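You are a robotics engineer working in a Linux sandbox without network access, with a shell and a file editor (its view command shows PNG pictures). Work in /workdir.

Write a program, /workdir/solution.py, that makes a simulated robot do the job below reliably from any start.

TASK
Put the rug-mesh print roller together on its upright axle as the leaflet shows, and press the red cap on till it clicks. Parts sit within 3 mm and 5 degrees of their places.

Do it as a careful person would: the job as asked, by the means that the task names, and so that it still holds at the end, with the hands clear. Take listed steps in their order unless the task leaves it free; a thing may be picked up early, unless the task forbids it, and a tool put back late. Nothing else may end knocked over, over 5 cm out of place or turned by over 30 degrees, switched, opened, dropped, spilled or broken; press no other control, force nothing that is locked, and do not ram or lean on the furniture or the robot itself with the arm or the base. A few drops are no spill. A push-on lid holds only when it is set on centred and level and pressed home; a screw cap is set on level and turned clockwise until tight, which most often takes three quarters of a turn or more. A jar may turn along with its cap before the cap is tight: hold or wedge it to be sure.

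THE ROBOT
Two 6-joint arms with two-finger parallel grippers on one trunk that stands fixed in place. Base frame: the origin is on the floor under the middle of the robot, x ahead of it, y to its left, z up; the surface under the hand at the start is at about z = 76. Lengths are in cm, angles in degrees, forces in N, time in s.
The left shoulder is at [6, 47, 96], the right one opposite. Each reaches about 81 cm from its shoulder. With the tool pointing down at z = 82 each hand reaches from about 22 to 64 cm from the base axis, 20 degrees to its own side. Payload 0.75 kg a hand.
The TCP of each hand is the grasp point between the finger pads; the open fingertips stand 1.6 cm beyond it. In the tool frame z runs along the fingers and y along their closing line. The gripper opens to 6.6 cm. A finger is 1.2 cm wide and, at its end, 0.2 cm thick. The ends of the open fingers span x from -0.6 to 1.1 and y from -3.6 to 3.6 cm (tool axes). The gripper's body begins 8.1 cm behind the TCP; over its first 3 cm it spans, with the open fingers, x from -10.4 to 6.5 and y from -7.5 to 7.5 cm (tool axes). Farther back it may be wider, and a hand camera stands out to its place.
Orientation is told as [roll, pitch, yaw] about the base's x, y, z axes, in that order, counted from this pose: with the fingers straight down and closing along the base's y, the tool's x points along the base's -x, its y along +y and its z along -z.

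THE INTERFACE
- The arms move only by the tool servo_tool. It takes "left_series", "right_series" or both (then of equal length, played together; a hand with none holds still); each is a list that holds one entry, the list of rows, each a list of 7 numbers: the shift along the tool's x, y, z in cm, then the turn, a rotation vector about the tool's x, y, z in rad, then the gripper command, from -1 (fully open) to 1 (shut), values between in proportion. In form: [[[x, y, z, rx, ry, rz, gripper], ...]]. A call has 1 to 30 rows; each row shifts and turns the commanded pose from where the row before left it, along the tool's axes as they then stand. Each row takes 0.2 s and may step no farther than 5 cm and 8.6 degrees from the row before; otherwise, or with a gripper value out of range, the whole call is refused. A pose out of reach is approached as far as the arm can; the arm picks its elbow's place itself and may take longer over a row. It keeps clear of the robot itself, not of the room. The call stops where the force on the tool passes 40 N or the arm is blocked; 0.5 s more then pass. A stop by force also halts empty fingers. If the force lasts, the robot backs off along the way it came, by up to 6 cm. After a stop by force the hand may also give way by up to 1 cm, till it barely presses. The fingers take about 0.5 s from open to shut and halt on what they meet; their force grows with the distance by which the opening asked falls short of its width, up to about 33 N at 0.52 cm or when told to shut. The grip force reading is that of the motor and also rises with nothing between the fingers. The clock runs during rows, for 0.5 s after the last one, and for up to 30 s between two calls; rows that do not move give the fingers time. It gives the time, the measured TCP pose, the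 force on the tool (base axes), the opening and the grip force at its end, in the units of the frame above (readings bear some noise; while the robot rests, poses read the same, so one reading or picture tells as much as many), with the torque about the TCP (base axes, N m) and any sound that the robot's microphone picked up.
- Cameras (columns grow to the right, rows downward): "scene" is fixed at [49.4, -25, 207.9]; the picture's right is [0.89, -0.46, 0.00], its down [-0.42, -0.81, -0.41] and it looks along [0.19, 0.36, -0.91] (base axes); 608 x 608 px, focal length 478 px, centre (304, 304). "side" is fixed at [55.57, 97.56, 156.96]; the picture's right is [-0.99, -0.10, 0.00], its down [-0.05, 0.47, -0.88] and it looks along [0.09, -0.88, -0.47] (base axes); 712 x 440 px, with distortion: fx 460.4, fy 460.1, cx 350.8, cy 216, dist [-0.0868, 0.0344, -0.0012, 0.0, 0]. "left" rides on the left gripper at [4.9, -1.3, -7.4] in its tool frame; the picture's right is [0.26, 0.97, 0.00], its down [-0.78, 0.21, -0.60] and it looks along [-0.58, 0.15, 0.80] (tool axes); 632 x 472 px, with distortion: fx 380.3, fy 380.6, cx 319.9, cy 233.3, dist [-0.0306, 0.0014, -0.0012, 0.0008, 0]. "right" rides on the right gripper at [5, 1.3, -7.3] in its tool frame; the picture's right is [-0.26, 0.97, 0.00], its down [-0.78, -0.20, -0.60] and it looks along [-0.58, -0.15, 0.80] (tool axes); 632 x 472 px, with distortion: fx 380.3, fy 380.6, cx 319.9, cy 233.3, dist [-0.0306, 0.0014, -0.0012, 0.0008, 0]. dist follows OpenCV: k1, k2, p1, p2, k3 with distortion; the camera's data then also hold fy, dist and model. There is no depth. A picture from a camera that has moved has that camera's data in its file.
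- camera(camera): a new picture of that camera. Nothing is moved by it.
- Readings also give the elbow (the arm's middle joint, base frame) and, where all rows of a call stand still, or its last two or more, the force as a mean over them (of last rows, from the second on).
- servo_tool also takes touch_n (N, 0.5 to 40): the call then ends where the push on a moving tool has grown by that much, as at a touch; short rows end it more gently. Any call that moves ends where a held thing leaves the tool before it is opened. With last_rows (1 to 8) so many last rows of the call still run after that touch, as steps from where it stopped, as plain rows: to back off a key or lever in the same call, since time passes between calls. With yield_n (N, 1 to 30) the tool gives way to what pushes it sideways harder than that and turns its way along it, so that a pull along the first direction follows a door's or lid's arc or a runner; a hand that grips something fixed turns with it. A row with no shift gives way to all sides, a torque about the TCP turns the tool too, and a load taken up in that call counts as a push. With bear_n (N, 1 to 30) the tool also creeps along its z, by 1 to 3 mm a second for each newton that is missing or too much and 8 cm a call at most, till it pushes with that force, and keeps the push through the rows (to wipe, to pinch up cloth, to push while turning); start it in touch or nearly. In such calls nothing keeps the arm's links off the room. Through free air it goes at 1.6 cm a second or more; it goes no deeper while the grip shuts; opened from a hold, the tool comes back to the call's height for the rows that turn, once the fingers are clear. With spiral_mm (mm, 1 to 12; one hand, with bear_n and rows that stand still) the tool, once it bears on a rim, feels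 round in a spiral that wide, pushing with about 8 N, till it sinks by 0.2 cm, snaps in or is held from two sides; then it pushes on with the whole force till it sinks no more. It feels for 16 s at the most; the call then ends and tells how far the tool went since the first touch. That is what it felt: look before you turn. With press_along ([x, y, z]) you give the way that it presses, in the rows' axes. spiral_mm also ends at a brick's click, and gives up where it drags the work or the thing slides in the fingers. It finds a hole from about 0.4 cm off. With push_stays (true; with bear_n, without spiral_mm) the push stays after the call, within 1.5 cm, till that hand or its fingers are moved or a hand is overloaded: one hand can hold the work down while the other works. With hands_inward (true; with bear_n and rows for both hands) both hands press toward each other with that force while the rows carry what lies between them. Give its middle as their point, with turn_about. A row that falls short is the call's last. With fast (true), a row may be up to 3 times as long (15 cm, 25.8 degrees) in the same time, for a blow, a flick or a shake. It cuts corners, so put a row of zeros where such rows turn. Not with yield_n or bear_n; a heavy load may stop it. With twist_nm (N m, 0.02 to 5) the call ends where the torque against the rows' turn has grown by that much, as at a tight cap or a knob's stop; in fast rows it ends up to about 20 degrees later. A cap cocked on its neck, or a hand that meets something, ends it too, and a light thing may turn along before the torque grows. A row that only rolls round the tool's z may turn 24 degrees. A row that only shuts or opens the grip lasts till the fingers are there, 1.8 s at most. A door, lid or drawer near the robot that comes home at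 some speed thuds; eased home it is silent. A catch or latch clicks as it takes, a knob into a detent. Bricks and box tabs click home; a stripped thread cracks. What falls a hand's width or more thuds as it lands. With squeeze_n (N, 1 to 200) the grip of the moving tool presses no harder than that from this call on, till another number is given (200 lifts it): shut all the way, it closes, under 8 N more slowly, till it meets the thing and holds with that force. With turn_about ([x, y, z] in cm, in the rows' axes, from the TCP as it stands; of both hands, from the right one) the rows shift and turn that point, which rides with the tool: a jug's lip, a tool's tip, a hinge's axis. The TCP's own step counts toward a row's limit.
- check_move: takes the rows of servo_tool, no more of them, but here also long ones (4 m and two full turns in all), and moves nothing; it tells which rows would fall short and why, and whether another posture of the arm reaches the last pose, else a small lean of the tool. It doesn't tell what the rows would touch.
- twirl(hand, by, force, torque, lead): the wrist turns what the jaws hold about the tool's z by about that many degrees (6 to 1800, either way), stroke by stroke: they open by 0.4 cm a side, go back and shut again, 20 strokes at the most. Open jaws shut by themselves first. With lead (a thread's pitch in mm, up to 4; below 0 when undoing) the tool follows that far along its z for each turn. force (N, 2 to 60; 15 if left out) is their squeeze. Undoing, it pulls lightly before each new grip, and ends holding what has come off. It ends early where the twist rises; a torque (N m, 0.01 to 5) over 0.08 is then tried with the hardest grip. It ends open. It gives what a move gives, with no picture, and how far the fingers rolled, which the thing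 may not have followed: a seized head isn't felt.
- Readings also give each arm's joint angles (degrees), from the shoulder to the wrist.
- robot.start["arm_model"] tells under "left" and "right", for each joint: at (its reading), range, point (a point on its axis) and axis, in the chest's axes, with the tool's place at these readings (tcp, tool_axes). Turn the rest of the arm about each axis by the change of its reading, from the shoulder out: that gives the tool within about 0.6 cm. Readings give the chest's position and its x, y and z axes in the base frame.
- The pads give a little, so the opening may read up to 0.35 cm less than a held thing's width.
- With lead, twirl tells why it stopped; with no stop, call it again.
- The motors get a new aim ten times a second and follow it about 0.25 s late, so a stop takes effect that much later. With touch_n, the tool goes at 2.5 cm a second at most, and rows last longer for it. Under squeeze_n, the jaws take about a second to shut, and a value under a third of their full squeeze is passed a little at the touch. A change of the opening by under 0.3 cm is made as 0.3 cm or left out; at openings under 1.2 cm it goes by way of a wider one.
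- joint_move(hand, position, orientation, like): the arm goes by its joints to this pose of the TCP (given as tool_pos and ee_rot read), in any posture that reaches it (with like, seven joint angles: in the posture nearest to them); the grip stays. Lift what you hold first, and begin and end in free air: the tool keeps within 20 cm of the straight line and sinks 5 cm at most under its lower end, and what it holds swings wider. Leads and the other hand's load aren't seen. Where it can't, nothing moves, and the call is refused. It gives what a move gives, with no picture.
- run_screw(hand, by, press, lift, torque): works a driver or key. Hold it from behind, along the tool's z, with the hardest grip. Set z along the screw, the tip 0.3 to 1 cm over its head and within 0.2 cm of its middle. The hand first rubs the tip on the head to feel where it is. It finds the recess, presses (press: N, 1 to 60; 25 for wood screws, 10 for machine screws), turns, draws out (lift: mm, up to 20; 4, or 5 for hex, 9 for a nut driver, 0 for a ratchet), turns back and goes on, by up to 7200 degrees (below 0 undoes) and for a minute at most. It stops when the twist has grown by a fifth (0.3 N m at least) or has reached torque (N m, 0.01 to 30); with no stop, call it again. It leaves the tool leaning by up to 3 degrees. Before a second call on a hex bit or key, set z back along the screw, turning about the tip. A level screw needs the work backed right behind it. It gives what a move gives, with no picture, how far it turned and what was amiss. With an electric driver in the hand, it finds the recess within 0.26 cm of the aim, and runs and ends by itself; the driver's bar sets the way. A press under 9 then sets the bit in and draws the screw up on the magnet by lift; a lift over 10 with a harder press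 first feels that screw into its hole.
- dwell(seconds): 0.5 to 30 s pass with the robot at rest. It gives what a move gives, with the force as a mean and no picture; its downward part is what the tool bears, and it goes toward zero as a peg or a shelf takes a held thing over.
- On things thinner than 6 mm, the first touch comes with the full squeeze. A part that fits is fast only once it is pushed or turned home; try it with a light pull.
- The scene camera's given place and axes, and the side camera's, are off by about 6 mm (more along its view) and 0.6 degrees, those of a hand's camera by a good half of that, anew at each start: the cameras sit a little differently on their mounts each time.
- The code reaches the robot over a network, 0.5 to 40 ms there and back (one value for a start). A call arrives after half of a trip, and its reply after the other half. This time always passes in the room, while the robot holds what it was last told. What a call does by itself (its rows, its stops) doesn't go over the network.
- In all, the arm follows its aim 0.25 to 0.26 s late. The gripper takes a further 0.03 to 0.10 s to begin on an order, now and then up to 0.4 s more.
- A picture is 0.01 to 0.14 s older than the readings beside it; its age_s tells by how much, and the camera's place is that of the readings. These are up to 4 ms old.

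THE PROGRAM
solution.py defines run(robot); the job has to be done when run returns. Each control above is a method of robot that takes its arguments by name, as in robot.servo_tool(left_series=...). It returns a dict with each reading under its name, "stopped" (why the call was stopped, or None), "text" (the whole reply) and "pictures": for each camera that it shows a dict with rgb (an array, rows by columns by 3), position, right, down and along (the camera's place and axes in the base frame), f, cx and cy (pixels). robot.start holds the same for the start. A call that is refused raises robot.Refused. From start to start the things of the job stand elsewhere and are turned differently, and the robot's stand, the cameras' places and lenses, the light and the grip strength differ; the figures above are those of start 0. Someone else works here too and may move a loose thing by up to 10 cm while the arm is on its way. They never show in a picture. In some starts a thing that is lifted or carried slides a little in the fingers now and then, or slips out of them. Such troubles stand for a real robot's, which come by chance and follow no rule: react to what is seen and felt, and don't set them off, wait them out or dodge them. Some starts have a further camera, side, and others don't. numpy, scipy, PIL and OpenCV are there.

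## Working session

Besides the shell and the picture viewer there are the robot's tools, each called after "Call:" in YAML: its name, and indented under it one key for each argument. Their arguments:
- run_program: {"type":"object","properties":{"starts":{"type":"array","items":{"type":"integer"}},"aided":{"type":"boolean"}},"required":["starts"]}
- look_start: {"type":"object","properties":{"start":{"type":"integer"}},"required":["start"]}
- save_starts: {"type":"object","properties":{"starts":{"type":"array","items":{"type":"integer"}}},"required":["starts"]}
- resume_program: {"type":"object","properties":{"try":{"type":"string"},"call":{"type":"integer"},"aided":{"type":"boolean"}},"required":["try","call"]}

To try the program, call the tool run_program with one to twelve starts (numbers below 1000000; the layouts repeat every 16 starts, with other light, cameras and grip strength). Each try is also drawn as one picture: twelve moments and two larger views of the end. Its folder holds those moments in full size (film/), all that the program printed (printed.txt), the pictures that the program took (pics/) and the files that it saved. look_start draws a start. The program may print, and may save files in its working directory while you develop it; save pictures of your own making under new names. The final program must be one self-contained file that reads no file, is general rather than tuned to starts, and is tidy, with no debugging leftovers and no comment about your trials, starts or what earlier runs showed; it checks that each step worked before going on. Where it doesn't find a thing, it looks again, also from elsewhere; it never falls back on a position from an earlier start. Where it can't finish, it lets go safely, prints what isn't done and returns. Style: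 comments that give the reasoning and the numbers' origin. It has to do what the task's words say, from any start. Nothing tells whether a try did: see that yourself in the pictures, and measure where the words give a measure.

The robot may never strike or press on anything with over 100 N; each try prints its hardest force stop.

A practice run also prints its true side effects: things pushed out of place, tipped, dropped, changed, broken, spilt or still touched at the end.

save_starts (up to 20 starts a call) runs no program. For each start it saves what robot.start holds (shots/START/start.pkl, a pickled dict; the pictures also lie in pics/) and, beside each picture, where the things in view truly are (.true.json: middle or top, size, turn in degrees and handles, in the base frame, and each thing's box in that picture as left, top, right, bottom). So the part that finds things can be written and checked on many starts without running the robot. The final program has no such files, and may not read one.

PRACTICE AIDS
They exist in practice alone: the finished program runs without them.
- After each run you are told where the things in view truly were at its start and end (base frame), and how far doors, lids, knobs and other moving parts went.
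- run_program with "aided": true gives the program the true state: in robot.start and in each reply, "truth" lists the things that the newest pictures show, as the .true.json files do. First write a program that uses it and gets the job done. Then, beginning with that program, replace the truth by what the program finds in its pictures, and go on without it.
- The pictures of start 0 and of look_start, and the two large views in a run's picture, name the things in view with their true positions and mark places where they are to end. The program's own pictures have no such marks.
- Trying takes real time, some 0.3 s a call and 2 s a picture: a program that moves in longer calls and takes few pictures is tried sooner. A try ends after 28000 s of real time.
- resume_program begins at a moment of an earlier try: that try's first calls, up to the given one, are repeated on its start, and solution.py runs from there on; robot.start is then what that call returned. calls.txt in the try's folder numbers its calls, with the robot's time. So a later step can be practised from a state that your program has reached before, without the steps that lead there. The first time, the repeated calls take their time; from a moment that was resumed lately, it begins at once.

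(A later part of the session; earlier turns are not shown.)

View /workdir/tmp/b.png

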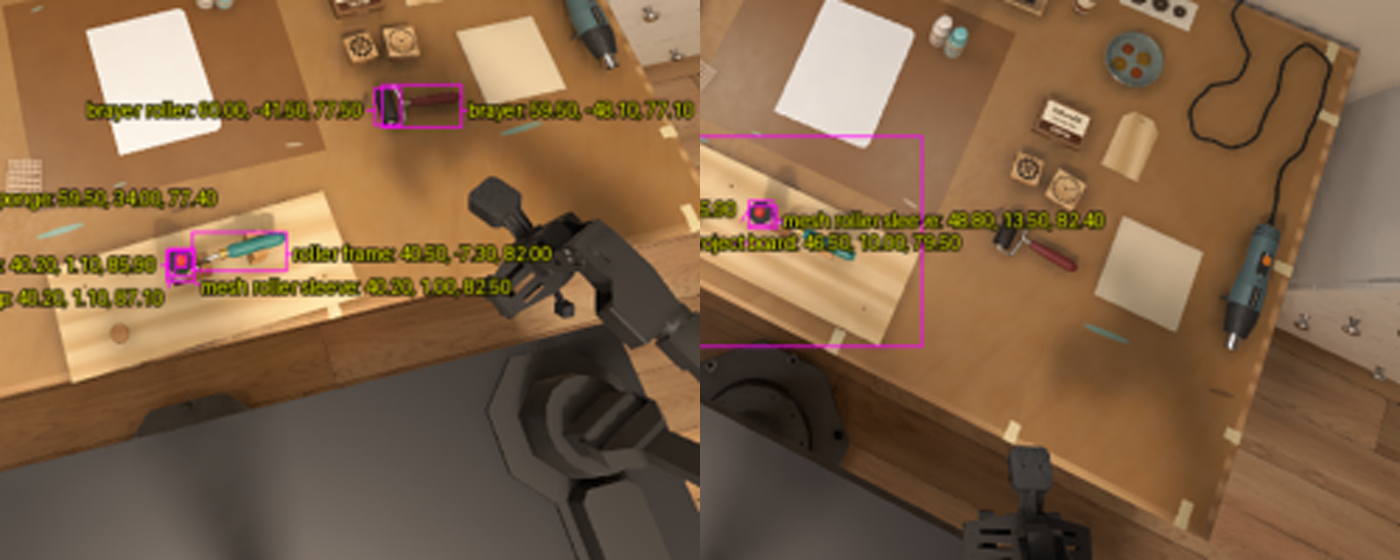

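View /workdir/tmp/a.png

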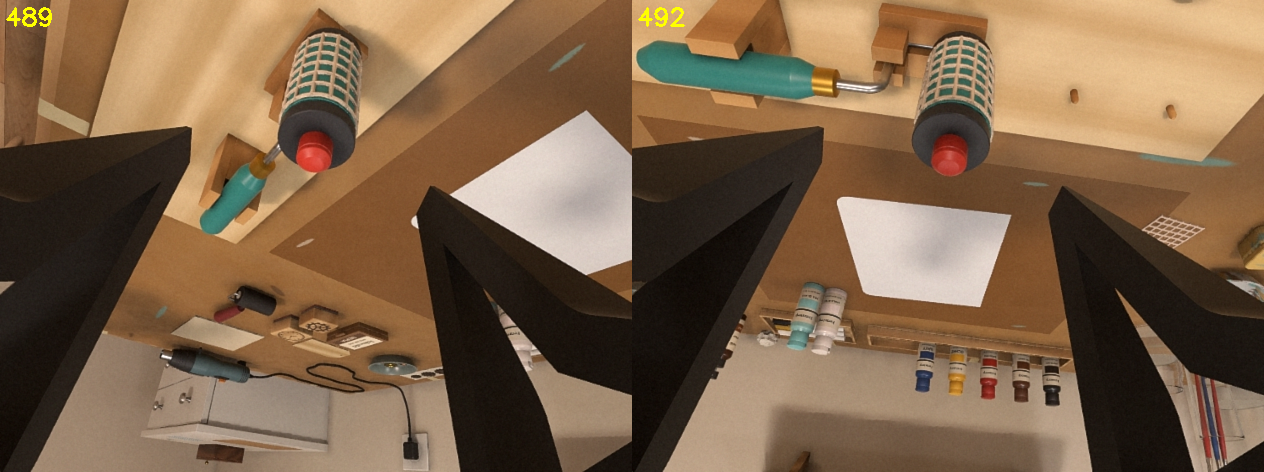

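Call:
run_program:
  starts: [512,513,514,515,528,529,530,531,535,541,542,543]

```text
start 512: the program ran to its end; ended at 486 s after 438 calls; force stops 0; side effects: none; picture: runs/021_start512/film.png
truly, at the start (base frame, cm): roller end disc middle [49.7, 19.9, 77.3], turned -86.0 degrees; wooden roller core middle [38.9, 2.5, 79.9], turned 146.0 degrees; mesh roller sleeve middle [35.7, 14.5, 79.9], turned 132.0 degrees; roller end disc middle [49.4, 1.6, 77.3], turned -95.0 degrees; red axle cap middle [46.1, -18.0, 77.6], turned 160.0 degrees; roller frame middle [44.0, 0.2, 82.0], turned -90.0 degrees; roller project board middle [41.5, 5.0, 79.5], turned -90.0 degrees; rug grip mesh middle [61.9, 32.6, 76.1], its own corners [[59.6, 35.9, 76.1], [58.5, 30.4, 76.1], [64.6, 29.2, 76.1], [65.7, 34.7, 76.1]], 100% lying open; sponge middle [59.5, 44.0, 77.4]
truly, at the end (base frame, cm): roller end disc middle [44.0, 8.5, 85.9], turned -94.0 degrees; wooden roller core middle [44.1, 8.5, 82.5], turned 158.0 degrees; mesh roller sleeve middle [44.1, 8.5, 82.5], turned 133.0 degrees; roller end disc middle [44.0, 8.6, 79.1], turned -88.0 degrees; red axle cap middle [44.0, 8.5, 87.1], turned -89.0 degrees; brayer middle [59.5, -38.1, 77.1], turned 86.0 degrees; sponge middle [59.5, 44.0, 77.4]; brayer roller middle [60.0, -31.5, 77.5], turned to 0.3 degrees (shut 0.0, open 360.0); rug grip mesh middle [61.9, 32.6, 76.1], its own corners [[59.6, 35.9, 76.1], [58.5, 30.4, 76.1], [64.6, 29.2, 76.1], [65.7, 34.7, 76.1]], 100% lying open; roller frame middle [44.0, 0.2, 82.0], turned -90.0 degrees; roller project board middle [41.5, 5.0, 79.5], turned -90.0 degrees
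truly, parts that move: brayer roller turns from 0 (shut) to 360 (open) degrees: 0.3 at the start, 0.3 to 0.3 on the way, 0.3 at the end; white paint flip lid turns from 0 (shut) to 160 (open) degrees: -0 at the start, -0 to -0 on the way, -0 at the end; teal paint flip lid turns from 0 (shut) to 160 (open) degrees: -0 at the start, -0 to -0 on the way, -0 at the end; sepia ink pad lid turns from 0 (shut) to 170 (open) degrees: -0 at the start, -0 to -0 on the way, -0 at the end
The roller is together and its cap has clicked.

start 513: the program ran to its end; ended at 535 s after 478 calls; force stops 0; side effects: none; picture: runs/021_start513/film.png
truly, at the start (base frame, cm): roller end disc middle [45.4, 12.7, 77.3], turned 100.0 degrees; wooden roller core middle [32.7, -3.4, 79.9], turned -169.0 degrees; mesh roller sleeve middle [30.2, 16.2, 79.4], turned -106.0 degrees; roller end disc middle [39.6, -18.6, 77.3], turned 90.0 degrees; red axle cap middle [47.2, -12.9, 77.6], turned 2.0 degrees; roller frame middle [44.0, 0.2, 82.0], turned -90.0 degrees; roller project board middle [41.5, 5.0, 79.5], turned -90.0 degrees; rug grip mesh middle [61.9, 32.6, 76.1], its own corners [[59.6, 35.9, 76.1], [58.5, 30.5, 76.1], [64.6, 29.2, 76.1], [65.7, 34.7, 76.1]], 100% lying open
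truly, at the end (base frame, cm): roller end disc middle [44.0, 8.6, 85.9], turned 123.0 degrees; wooden roller core middle [44.0, 8.6, 82.5], turned -152.0 degrees; mesh roller sleeve middle [44.0, 8.5, 82.5], turned -23.0 degrees; roller end disc middle [44.0, 8.6, 79.1], turned 36.0 degrees; red axle cap middle [43.9, 8.6, 87.1], turned -3.0 degrees; brayer middle [59.5, -38.1, 77.1], turned 86.0 degrees; brayer roller middle [60.0, -31.5, 77.5], turned to 0.3 degrees (shut 0.0, open 360.0); sponge middle [59.5, 44.0, 77.4]; roller project board middle [41.5, 5.0, 79.5], turned -90.0 degrees
truly, parts that move: brayer roller turns from 0 (shut) to 360 (open) degrees: 0.3 at the start, 0.3 to 0.3 on the way, 0.3 at the end; teal paint flip lid turns from 0 (shut) to 160 (open) degrees: -0 at the start, -0 to -0 on the way, -0 at the end; white paint flip lid turns from 0 (shut) to 160 (open) degrees: -0 at the start, -0 to -0 on the way, -0 at the end; sepia ink pad lid turns from 0 (shut) to 170 (open) degrees: -0 at the start, -0 to -0 on the way, -0 at the end
The roller is together and its cap has clicked.

start 514: the program ran to its end; ended at 546 s after 491 calls; force stops 0; side effects: none; picture: runs/021_start514/film.png
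truly, at the start (base frame, cm): roller end disc middle [48.9, -5.8, 77.3], turned -84.0 degrees; wooden roller core middle [35.2, -13.0, 79.9], turned 128.0 degrees; mesh roller sleeve middle [48.4, 21.3, 79.4], turned 22.0 degrees; roller end disc middle [34.8, -5.8, 77.3], turned 87.0 degrees; red axle cap middle [32.6, 13.2, 77.6], turned 65.0 degrees; roller frame middle [44.0, -9.8, 82.0], turned -90.0 degrees; roller project board middle [41.5, -5.0, 79.5], turned -90.0 degrees; rug grip mesh middle [61.9, 22.6, 76.1], its own corners [[59.6, 25.9, 76.1], [58.5, 20.5, 76.1], [64.6, 19.2, 76.1], [65.7, 24.7, 76.1]], 100% lying open; sponge middle [59.5, 34.0, 77.4]
truly, at the end (base frame, cm): roller end disc middle [44.0, -1.5, 79.1], turned -125.0 degrees; wooden roller core middle [43.9, -1.5, 82.5], turned 140.0 degrees; mesh roller sleeve middle [43.9, -1.6, 82.5], turned -66.0 degrees; roller end disc middle [44.0, -1.5, 85.9], turned 95.0 degrees; red axle cap middle [43.9, -1.5, 87.1], turned 44.0 degrees; roller frame middle [44.0, -9.8, 82.0], turned -90.0 degrees; sponge middle [59.5, 34.0, 77.4]; brayer roller middle [60.0, -41.5, 77.5], turned to 0.3 degrees (shut 0.0, open 360.0); brayer middle [59.5, -48.1, 77.1], turned 86.0 degrees
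truly, parts that move: brayer roller turns from 0 (shut) to 360 (open) degrees: 0.3 at the start, 0.3 to 0.3 on the way, 0.3 at the end; teal paint flip lid turns from 0 (shut) to 160 (open) degrees: -0 at the start, -0 to -0 on the way, -0 at the end; white paint flip lid turns from 0 (shut) to 160 (open) degrees: -0 at the start, -0 to -0 on the way, -0 at the end
The roller is together and its cap has clicked.

start 515: the program ran to its end; ended at 479 s after 436 calls; force stops 0; side effects: none; picture: runs/021_start515/film.png
truly, at the start (base frame, cm): roller end disc middle [35.5, 15.2, 77.3], turned -90.0 degrees; wooden roller core middle [39.9, 4.2, 79.9], turned -61.0 degrees; mesh roller sleeve middle [36.8, -11.7, 79.9], turned -142.0 degrees; roller end disc middle [37.4, -3.8, 77.3], turned 65.0 degrees; red axle cap middle [34.1, -19.7, 77.6], turned 174.0 degrees; roller frame middle [44.0, -9.8, 82.0], turned -90.0 degrees; roller project board middle [41.5, -5.0, 79.5], turned -90.0 degrees; brayer roller middle [60.0, -41.5, 77.5], turned to 0.3 degrees (shut 0.0, open 360.0); brayer middle [59.5, -48.1, 77.1], turned 86.0 degrees; gear stamp middle [71.5, -40.5, 77.3], turned -86.0 degrees; rug grip mesh middle [61.9, 22.6, 76.1], its own corners [[59.6, 25.9, 76.1], [58.5, 20.5, 76.1], [64.6, 19.2, 76.1], [65.7, 24.7, 76.1]], 100% lying open; clock stamp middle [71.0, -48.0, 77.3], turned -97.0 degrees; sponge middle [59.5, 34.0, 77.4]
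truly, at the end (base frame, cm): roller end disc middle [44.1, -1.5, 79.1], turned -96.0 degrees; wooden roller core middle [44.0, -1.5, 82.5], turned -59.0 degrees; mesh roller sleeve middle [44.0, -1.5, 82.5], turned -128.0 degrees; roller end disc middle [44.0, -1.4, 85.9], turned 74.0 degrees; red axle cap middle [44.0, -1.5, 87.1], turned 169.0 degrees; roller frame middle [44.0, -9.8, 82.0], turned -90.0 degrees; sponge middle [59.5, 34.0, 77.4]; brayer roller middle [60.0, -41.5, 77.5], turned to 0.3 degrees (shut 0.0, open 360.0); brayer middle [59.5, -48.1, 77.1], turned 86.0 degrees; roller project board middle [41.5, -5.0, 79.5], turned -90.0 degrees
truly, parts that move: brayer roller turns from 0 (shut) to 360 (open) degrees: 0.3 at the start, 0.3 to 0.3 on the way, 0.3 at the end; white paint flip lid turns from 0 (shut) to 160 (open) degrees: -0 at the start, -0 to -0 on the way, -0 at the end; teal paint flip lid turns from 0 (shut) to 160 (open) degrees: -0 at the start, -0 to -0 on the way, -0 at the end
The roller is together and its cap has clicked.

start 528: the program ran to its end; ended at 482 s after 424 calls; force stops 0; side effects: none; picture: runs/021_start528/film.png
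truly, at the start (base frame, cm): roller end disc middle [49.7, 19.9, 77.3], turned -86.0 degrees; wooden roller core middle [38.9, 2.5, 79.9], turned 146.0 degrees; mesh roller sleeve middle [35.7, 14.5, 79.9], turned 132.0 degrees; roller end disc middle [49.4, 1.6, 77.3], turned -95.0 degrees; red axle cap middle [46.1, -18.0, 77.6], turned 160.0 degrees; roller frame middle [44.0, 0.2, 82.0], turned -90.0 degrees; roller project board middle [41.5, 5.0, 79.5], turned -90.0 degrees; brayer roller middle [60.0, -31.5, 77.5], turned to 0.3 degrees (shut 0.0, open 360.0); brayer middle [59.5, -38.1, 77.1], turned 86.0 degrees
truly, at the end (base frame, cm): roller end disc middle [44.1, 8.5, 85.9], turned -99.0 degrees; wooden roller core middle [44.0, 8.5, 82.5], turned 143.0 degrees; mesh roller sleeve middle [44.0, 8.5, 82.5], turned 135.0 degrees; roller end disc middle [44.1, 8.5, 79.1], turned -104.0 degrees; red axle cap middle [44.1, 8.5, 87.1], turned -87.0 degrees; brayer middle [59.5, -38.1, 77.1], turned 86.0 degrees; sponge middle [59.5, 44.0, 77.4]; brayer roller middle [60.0, -31.5, 77.5], turned to 0.3 degrees (shut 0.0, open 360.0); roller frame middle [44.1, 0.2, 82.0], turned -90.0 degrees
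truly, parts that move: brayer roller turns from 0 (shut) to 360 (open) degrees: 0.3 at the start, 0.3 to 0.3 on the way, 0.3 at the end; white paint flip lid turns from 0 (shut) to 160 (open) degrees: -0 at the start, -0 to -0 on the way, -0 at the end; teal paint flip lid turns from 0 (shut) to 160 (open) degrees: -0 at the start, -0 to -0 on the way, -0 at the end; sepia ink pad lid turns from 0 (shut) to 170 (open) degrees: -0 at the start, -0 to -0 on the way, -0 at the end
The roller is together and its cap has clicked.

start 529: the program ran to its end; ended at 659 s after 560 calls; force stops 0; side effects: none; picture: runs/021_start529/film.png
truly, at the start (base frame, cm): roller end disc middle [45.4, 12.7, 77.3], turned 100.0 degrees; wooden roller core middle [32.7, -3.4, 79.9], turned -169.0 degrees; mesh roller sleeve middle [30.2, 16.2, 79.4], turned -106.0 degrees; roller end disc middle [39.6, -18.6, 77.3], turned 90.0 degrees; red axle cap middle [47.2, -12.9, 77.6], turned 2.0 degrees; roller frame middle [44.0, 0.2, 82.0], turned -90.0 degrees; roller project board middle [41.5, 5.0, 79.5], turned -90.0 degrees; brayer roller middle [60.0, -31.5, 77.5], turned to 0.3 degrees (shut 0.0, open 360.0); rug grip mesh middle [61.9, 32.6, 76.1], its own corners [[59.6, 35.9, 76.1], [58.5, 30.5, 76.1], [64.6, 29.2, 76.1], [65.7, 34.7, 76.1]], 100% lying open
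truly, at the end (base frame, cm): roller end disc middle [44.0, 8.5, 85.9], turned 137.0 degrees; wooden roller core middle [44.0, 8.4, 82.5], turned -156.0 degrees; mesh roller sleeve middle [44.0, 8.4, 82.5], turned -15.0 degrees; roller end disc middle [44.0, 8.5, 79.1], turned 152.0 degrees; red axle cap middle [44.0, 8.5, 87.1], turned -63.0 degrees; brayer middle [59.5, -38.1, 77.1], turned 86.0 degrees; sponge middle [59.5, 44.0, 77.4]; brayer roller middle [60.0, -31.5, 77.5], turned to 0.3 degrees (shut 0.0, open 360.0); roller frame middle [44.0, 0.1, 82.0], turned -90.0 degrees
truly, parts that move: brayer roller turns from 0 (shut) to 360 (open) degrees: 0.3 at the start, 0.3 to 0.3 on the way, 0.3 at the end; teal paint flip lid turns from 0 (shut) to 160 (open) degrees: -0 at the start, -0 to -0 on the way, -0 at the end; sepia ink pad lid turns from 0 (shut) to 170 (open) degrees: -0 at the start, -0 to -0 on the way, -0 at the end
Trouble: the disc is not where it was
The roller is together and its cap has clicked.

start 530: the program ran to its end; ended at 567 s after 509 calls; force stops 0; side effects: none; picture: runs/021_start530/film.png
truly, at the start (base frame, cm): roller end disc middle [48.9, -5.8, 77.3], turned -84.0 degrees; wooden roller core middle [35.2, -13.0, 79.9], turned 128.0 degrees; mesh roller sleeve middle [48.4, 21.3, 79.4], turned 22.0 degrees; roller end disc middle [34.8, -5.8, 77.3], turned 87.0 degrees; red axle cap middle [32.6, 13.2, 77.6], turned 65.0 degrees; roller frame middle [44.0, -9.8, 82.0], turned -90.0 degrees; roller project board middle [41.5, -5.0, 79.5], turned -90.0 degrees; rug grip mesh middle [61.9, 22.6, 76.1], its own corners [[59.6, 25.9, 76.1], [58.5, 20.5, 76.1], [64.6, 19.2,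 76.1], [65.7, 24.7, 76.1]], 100% lying open; sponge middle [59.5, 34.0, 77.4]
truly, at the end (base frame, cm): roller end disc middle [44.0, -1.5, 79.1], turned -131.0 degrees; wooden roller core middle [44.0, -1.5, 82.5], turned 129.0 degrees; mesh roller sleeve middle [44.0, -1.5, 82.5], turned -51.0 degrees; roller end disc middle [44.0, -1.5, 85.9], turned 95.0 degrees; red axle cap middle [43.9, -1.5, 87.1], turned 42.0 degrees; roller frame middle [44.0, -9.8, 82.0], turned -90.0 degrees; sponge middle [59.5, 34.0, 77.4]; brayer roller middle [60.0, -41.5, 77.5], turned to 0.3 degrees (shut 0.0, open 360.0); brayer middle [59.5, -48.1, 77.1], turned 86.0 degrees
truly, parts that move: brayer roller turns from 0 (shut) to 360 (open) degrees: 0.3 at the start, 0.3 to 0.3 on the way, 0.3 at the end; teal paint flip lid turns from 0 (shut) to 160 (open) degrees: -0 at the start, -0 to -0 on the way, -0 at the end; white paint flip lid turns from 0 (shut) to 160 (open) degrees: -0 at the start, -0 to -0 on the way, -0 at the end
Trouble: the right arm: stopped in row 6 (right hand): the held thing left the tool; the commanded pose is now the measured one
The roller is together and its cap has clicked.

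start 531: the program ran to its end; ended at 465 s after 423 calls; force stops 0; side effects: none; picture: runs/021_start531/film.png
truly, at the start (base frame, cm): roller end disc middle [35.5, 15.2, 77.3], turned -90.0 degrees; wooden roller core middle [39.9, 4.2, 79.9], turned -61.0 degrees; mesh roller sleeve middle [36.8, -11.7, 79.9], turned -142.0 degrees; roller end disc middle [37.4, -3.8, 77.3], turned 65.0 degrees; red axle cap middle [34.1, -19.7, 77.6], turned 174.0 degrees; roller frame middle [44.0, -9.8, 82.0], turned -90.0 degrees; roller project board middle [41.5, -5.0, 79.5], turned -90.0 degrees; rug grip mesh middle [61.9, 22.6, 76.1], its own corners [[59.6, 25.9, 76.1], [58.5, 20.4, 76.1], [64.6, 19.2, 76.1], [65.7, 24.7, 76.1]], 100% lying open; sponge middle [59.5, 34.0, 77.4]
truly, at the end (base frame, cm): roller end disc middle [44.0, -1.4, 79.1], turned -103.0 degrees; wooden roller core middle [43.9, -1.4, 82.5], turned -58.0 degrees; mesh roller sleeve middle [43.8, -1.5, 82.5], turned -133.0 degrees; roller end disc middle [43.8, -1.4, 85.9], turned 58.0 degrees; red axle cap middle [43.8, -1.5, 87.1], turned 178.0 degrees; roller frame middle [44.0, -9.8, 82.0], turned -90.0 degrees; sponge middle [59.5, 34.0, 77.4]; brayer roller middle [60.0, -41.5, 77.5], turned to 0.3 degrees (shut 0.0, open 360.0); brayer middle [59.5, -48.1, 77.1], turned 86.0 degrees; roller project board middle [41.5, -5.1, 79.5], turned -90.0 degrees
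truly, parts that move: brayer roller turns from 0 (shut) to 360 (open) degrees: 0.3 at the start, 0.3 to 0.3 on the way, 0.3 at the end; white paint flip lid turns from 0 (shut) to 160 (open) degrees: -0 at the start, -0 to -0 on the way, -0 at the end; teal paint flip lid turns from 0 (shut) to 160 (open) degrees: -0 at the start, -0 to -0 on the way, -0 at the end
The roller is together and its cap has clicked.

start 535: the program ran to its end; ended at 607 s after 529 calls; force stops 0; side effects: none; picture: runs/021_start535/film.png
truly, at the start (base frame, cm): roller end disc middle [31.9, 3.1, 77.1], turned -54.0 degrees; wooden roller core middle [33.9, -6.3, 79.9], turned 104.0 degrees; mesh roller sleeve middle [55.6, -10.1, 78.0], turned 91.0 degrees; roller end disc middle [35.9, 9.2, 77.3], turned 94.0 degrees; red axle cap middle [42.4, -17.1, 77.6], turned -83.0 degrees; roller frame middle [44.0, -4.8, 82.0], turned -90.0 degrees; roller project board middle [41.5, 0.0, 79.5], turned -90.0 degrees
truly, at the end (base frame, cm): roller end disc middle [44.0, 3.5, 85.9], turned 37.0 degrees; wooden roller core middle [44.1, 3.5, 82.5], turned 116.0 degrees; mesh roller sleeve middle [44.1, 3.5, 82.5], turned -75.0 degrees; roller end disc middle [44.0, 3.6, 79.1], turned 100.0 degrees; red axle cap middle [44.1, 3.5, 87.1], turned -103.0 degrees; roller frame middle [44.0, -4.8, 82.0], turned -90.0 degrees; brayer roller middle [60.0, -36.5, 77.5], turned to 0.3 degrees (shut 0.0, open 360.0); brayer middle [59.5, -43.1, 77.1], turned 86.0 degrees; sponge middle [59.5, 39.0, 77.4]; rug grip mesh middle [61.9, 27.6, 76.1], its own corners [[59.6, 30.9, 76.1], [58.5, 25.4, 76.1], [64.6, 24.2, 76.1], [65.7, 29.7, 76.1]], 100% lying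 open
truly, parts that move: brayer roller turns from 0 (shut) to 360 (open) degrees: 0.3 at the start, 0.3 to 0.3 on the way, 0.3 at the end; teal paint flip lid turns from 0 (shut) to 160 (open) degrees: -0 at the start, -0 to -0 on the way, -0 at the end; white paint flip lid turns from 0 (shut) to 160 (open) degrees: -0 at the start, -0 to -0 on the way, -0 at the end; sepia ink pad lid turns from 0 (shut) to 170 (open) degrees: -0 at the start, -0 to -0 on the way, -0 at the end
The roller is together and its cap has clicked.

start 541: the program ran to its end; ended at 480 s after 414 calls; force stops 0; side effects: none; picture: runs/021_start541/film.png
truly, at the start (base frame, cm): roller end disc middle [38.4, -20.3, 77.3], turned 86.0 degrees; wooden roller core middle [51.7, 9.2, 77.7], turned 85.0 degrees; mesh roller sleeve middle [43.6, -7.4, 79.9], turned 179.0 degrees; roller end disc middle [29.8, 0.2, 77.3], turned 177.0 degrees; red axle cap middle [43.9, 3.9, 77.6], turned -68.0 degrees; roller frame middle [39.0, -4.8, 82.0], turned -90.0 degrees; roller project board middle [36.5, 0.0, 79.5], turned -90.0 degrees; brayer roller middle [55.0, -36.5, 77.5], turned to 0.3 degrees (shut 0.0, open 360.0)
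truly, at the end (base frame, cm): roller end disc middle [39.0, 3.5, 79.1], turned 110.0 degrees; wooden roller core middle [39.1, 3.5, 82.5], turned -143.0 degrees; mesh roller sleeve middle [39.1, 3.6, 82.5], turned -143.0 degrees; roller end disc middle [39.1, 3.4, 85.9], turned 176.0 degrees; red axle cap middle [39.1, 3.5, 87.1], turned 15.0 degrees; sponge middle [54.5, 39.0, 77.4]; roller frame middle [39.0, -4.9, 82.0], turned -90.0 degrees; brayer roller middle [55.0, -36.5, 77.5], turned to 0.3 degrees (shut 0.0, open 360.0); brayer middle [54.5, -43.1, 77.1], turned 86.0 degrees; rug grip mesh middle [56.9, 27.6, 76.1], its own corners [[54.6, 30.9, 76.1], [53.5, 25.4, 76.1], [59.6, 24.2, 76.1], [60.7, 29.7, 76.1]], 100% lying open
truly, parts that move: brayer roller turns from 0 (shut) to 360 (open) degrees: 0.3 at the start, 0.3 to 0.3 on the way, 0.3 at the end; sepia ink pad lid turns from 0 (shut) to 170 (open) degrees: -0 at the start, -0 to -0 on the way, -0 at the end; white paint flip lid turns from 0 (shut) to 160 (open) degrees: -0 at the start, -0 to -0 on the way, -0 at the end; teal paint flip lid turns from 0 (shut) to 160 (open) degrees: -0 at the start, -0 to -0 on the way, -0 at the end
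The roller is together and its cap has clicked.

start 542: the program ran to its end; ended at 558 s after 478 calls; force stops 0; side effects: none; picture: runs/021_start542/film.png
truly, at the start (base frame, cm): roller end disc middle [30.8, 15.2, 76.9], turned -36.0 degrees; wooden roller core middle [39.8, -13.3, 79.9], turned -177.0 degrees; mesh roller sleeve middle [48.7, 17.7, 79.9], turned 121.0 degrees; roller end disc middle [38.2, -2.2, 77.3], turned 161.0 degrees; red axle cap middle [31.1, -9.6, 76.8], turned 94.0 degrees; roller frame middle [44.0, -9.8, 82.0], turned -90.0 degrees; roller project board middle [41.5, -5.0, 79.5], turned -90.0 degrees; rug grip mesh middle [61.9, 22.6, 76.1], its own corners [[59.6, 25.9, 76.1], [58.5, 20.5, 76.1], [64.6, 19.2, 76.1], [65.7, 24.7, 76.1]], 100% lying open; sponge middle [59.5, 34.0, 77.4]
truly, at the end (base frame, cm): roller end disc middle [44.0, -1.4, 79.1], turned 56.0 degrees; wooden roller core middle [44.0, -1.5, 82.5], turned -151.0 degrees; mesh roller sleeve middle [44.0, -1.5, 82.5], turned 105.0 degrees; roller end disc middle [43.9, -1.5, 85.9], turned 154.0 degrees; red axle cap middle [43.9, -1.4, 87.1], turned -55.0 degrees; roller frame middle [43.9, -9.8, 82.0], turned -90.0 degrees; sponge middle [59.5, 34.0, 77.4]; brayer roller middle [60.0, -41.5, 77.5], turned to 0.3 degrees (shut 0.0, open 360.0); brayer middle [59.5, -48.1, 77.1], turned 86.0 degrees; roller project board middle [41.4, -4.9, 79.5], turned -90.0 degrees
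truly, parts that move: brayer roller turns from 0 (shut) to 360 (open) degrees: 0.3 at the start, 0.3 to 0.3 on the way, 0.3 at the end; white paint flip lid turns from 0 (shut) to 160 (open) degrees: -0 at the start, -0 to -0 on the way, -0 at the end
The roller is together and its cap has clicked.

start 543: the program ran to its end; ended at 506 s after 435 calls; force stops 0; side effects: none; picture: runs/021_start543/film.png
truly, at the start (base frame, cm): roller end disc middle [46.6, -9.8, 77.0], turned -131.0 degrees; wooden roller core middle [51.8, 13.2, 77.7], turned -84.0 degrees; mesh roller sleeve middle [28.8, 8.7, 79.9], turned 34.0 degrees; roller end disc middle [33.8, 0.8, 77.3], turned 44.0 degrees; red axle cap middle [34.9, 6.0, 77.6], turned -137.0 degrees; roller frame middle [39.0, -4.8, 82.0], turned -90.0 degrees; roller project board middle [36.5, 0.0, 79.5], turned -90.0 degrees; rug grip mesh middle [56.9, 27.6, 76.1], its own corners [[54.6, 30.9, 76.1], [53.5, 25.4, 76.1], [59.6, 24.2, 76.1], [60.7, 29.7, 76.1]], 100% lying open; sponge middle [54.5, 39.0, 77.4]; palette middle [68.0, 40.0, 76.9], turned -90.0 degrees
truly, at the end (base frame, cm): roller end disc middle [39.0, 3.7, 85.9], turned -100.0 degrees; wooden roller core middle [38.9, 3.6, 82.5], turned 46.0 degrees; mesh roller sleeve middle [38.9, 3.6, 82.5], turned 49.0 degrees; roller end disc middle [39.0, 3.6, 79.1], turned 36.0 degrees; red axle cap middle [39.0, 3.6, 87.1], turned -121.0 degrees; brayer roller middle [55.0, -36.5, 77.5], turned to 0.3 degrees (shut 0.0, open 360.0); sponge middle [54.5, 39.0, 77.4]; brayer middle [54.5, -43.1, 77.1], turned 86.0 degrees; roller frame middle [39.0, -4.7, 82.0], turned -90.0 degrees; rug grip mesh middle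 [56.9, 27.8, 76.1], its own corners [[54.5, 31.0, 76.1], [53.6, 25.5, 76.1], [59.7, 24.5, 76.1], [60.6, 30.0, 76.1]], 100% lying open
truly, parts that move: brayer roller turns from 0 (shut) to 360 (open) degrees: 0.3 at the start, 0.3 to 0.3 on the way, 0.3 at the end; white paint flip lid turns from 0 (shut) to 160 (open) degrees: -0 at the start, -0 to -0 on the way, -0 at the end; teal paint flip lid turns from 0 (shut) to 160 (open) degrees: -0 at the start, -0 to -0 on the way, -0 at the end
The roller is together and its cap has clicked.
```

```bash
cd /workdir && cmp solution.py tmp/final_v10.py && echo "identical to tested build" && python -m py_compile solution.py && wc -l solution.py && grep -nE "open\(|pickle|truth|np\.load|imread|imwrite|json" solution.py; sed -n 1,40p solution.py
```

```text
identical to tested build
1836 solution.py
"""Put the mesh print roller together on its upright axle: disc, core, sleeve, disc, red cap.

The parts fit within 1 to 3 mm, while the arms' readings are off by a centimetre or more. So:
1. The scene camera finds the board that carries the roller's frame.
2. Each arm looks at the board from several sides and fits its own errors to those pictures.
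3. The parts are found by their colour and their outline, however they stand or lie.
4. Each part gets a grip that clears the room, if need be after being stood up or moved first.
5. Over the axle the hand's camera measures both the held part and the axle's tip; the part is
   lowered, let go and checked in new pictures. The cap is pressed till its click is heard.
After any trouble the hands are freed and everything is found anew.

Lengths are in cm, angles in radians. Poses are 4 x 4 matrices, unless told otherwise in the
board's frame: origin on the table under the board's middle, y along the board, z up.
"""
from collections import namedtuple
from copy import copy
from functools import lru_cache, partial, reduce

import cv2
import numpy as np
from numpy.linalg import inv
from scipy.spatial.transform import Rotation

DEG = np.pi / 180
UP = np.array([0.0, 0.0, 1.0])
FLIP = np.diag([-1.0, 1, -1, 1])

# ---------------------------------------------------------------- the robot

# Link lengths, read off robot.start["arm_model"]. REACH keeps the wrist just short of a straight elbow.
UPPER_ARM = np.array([5.956, 0.0, 30.0])
FOREARM, HAND, REACH = 30.0, 19.974, 60.2
# From the gripper's data: the fingertips lie TIP beyond the TCP and open to OPEN. The pads' middle lies
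# a little to one side of the TCP. Here the tool frame has its origin there.
TIP, OPEN = 1.6, 6.6
PADS = np.array([0.35, 0, 0])
# Lowest and highest corner, in the left tool's frame, of the gripper's rail, its camera, the housing
# opposite and the wrist, by its data and its outline in pictures; then the size of the balls that model each.
GRIPPER_BLOCKS = [((-2.6, -7.5, -10.8), (2.0, 7.5, -8.1), 0.7), ((2.5, -2.2, -9.0), (6.2, -0.4, -6.8), 0.8),
                  ((-11.0, -2.6, -14.0), (-5.6, 2.6, -9.3), 0.8), ((-3.8, -3.5, -22.0), (3.2, 3.5, -13.0), 1.5)]
```

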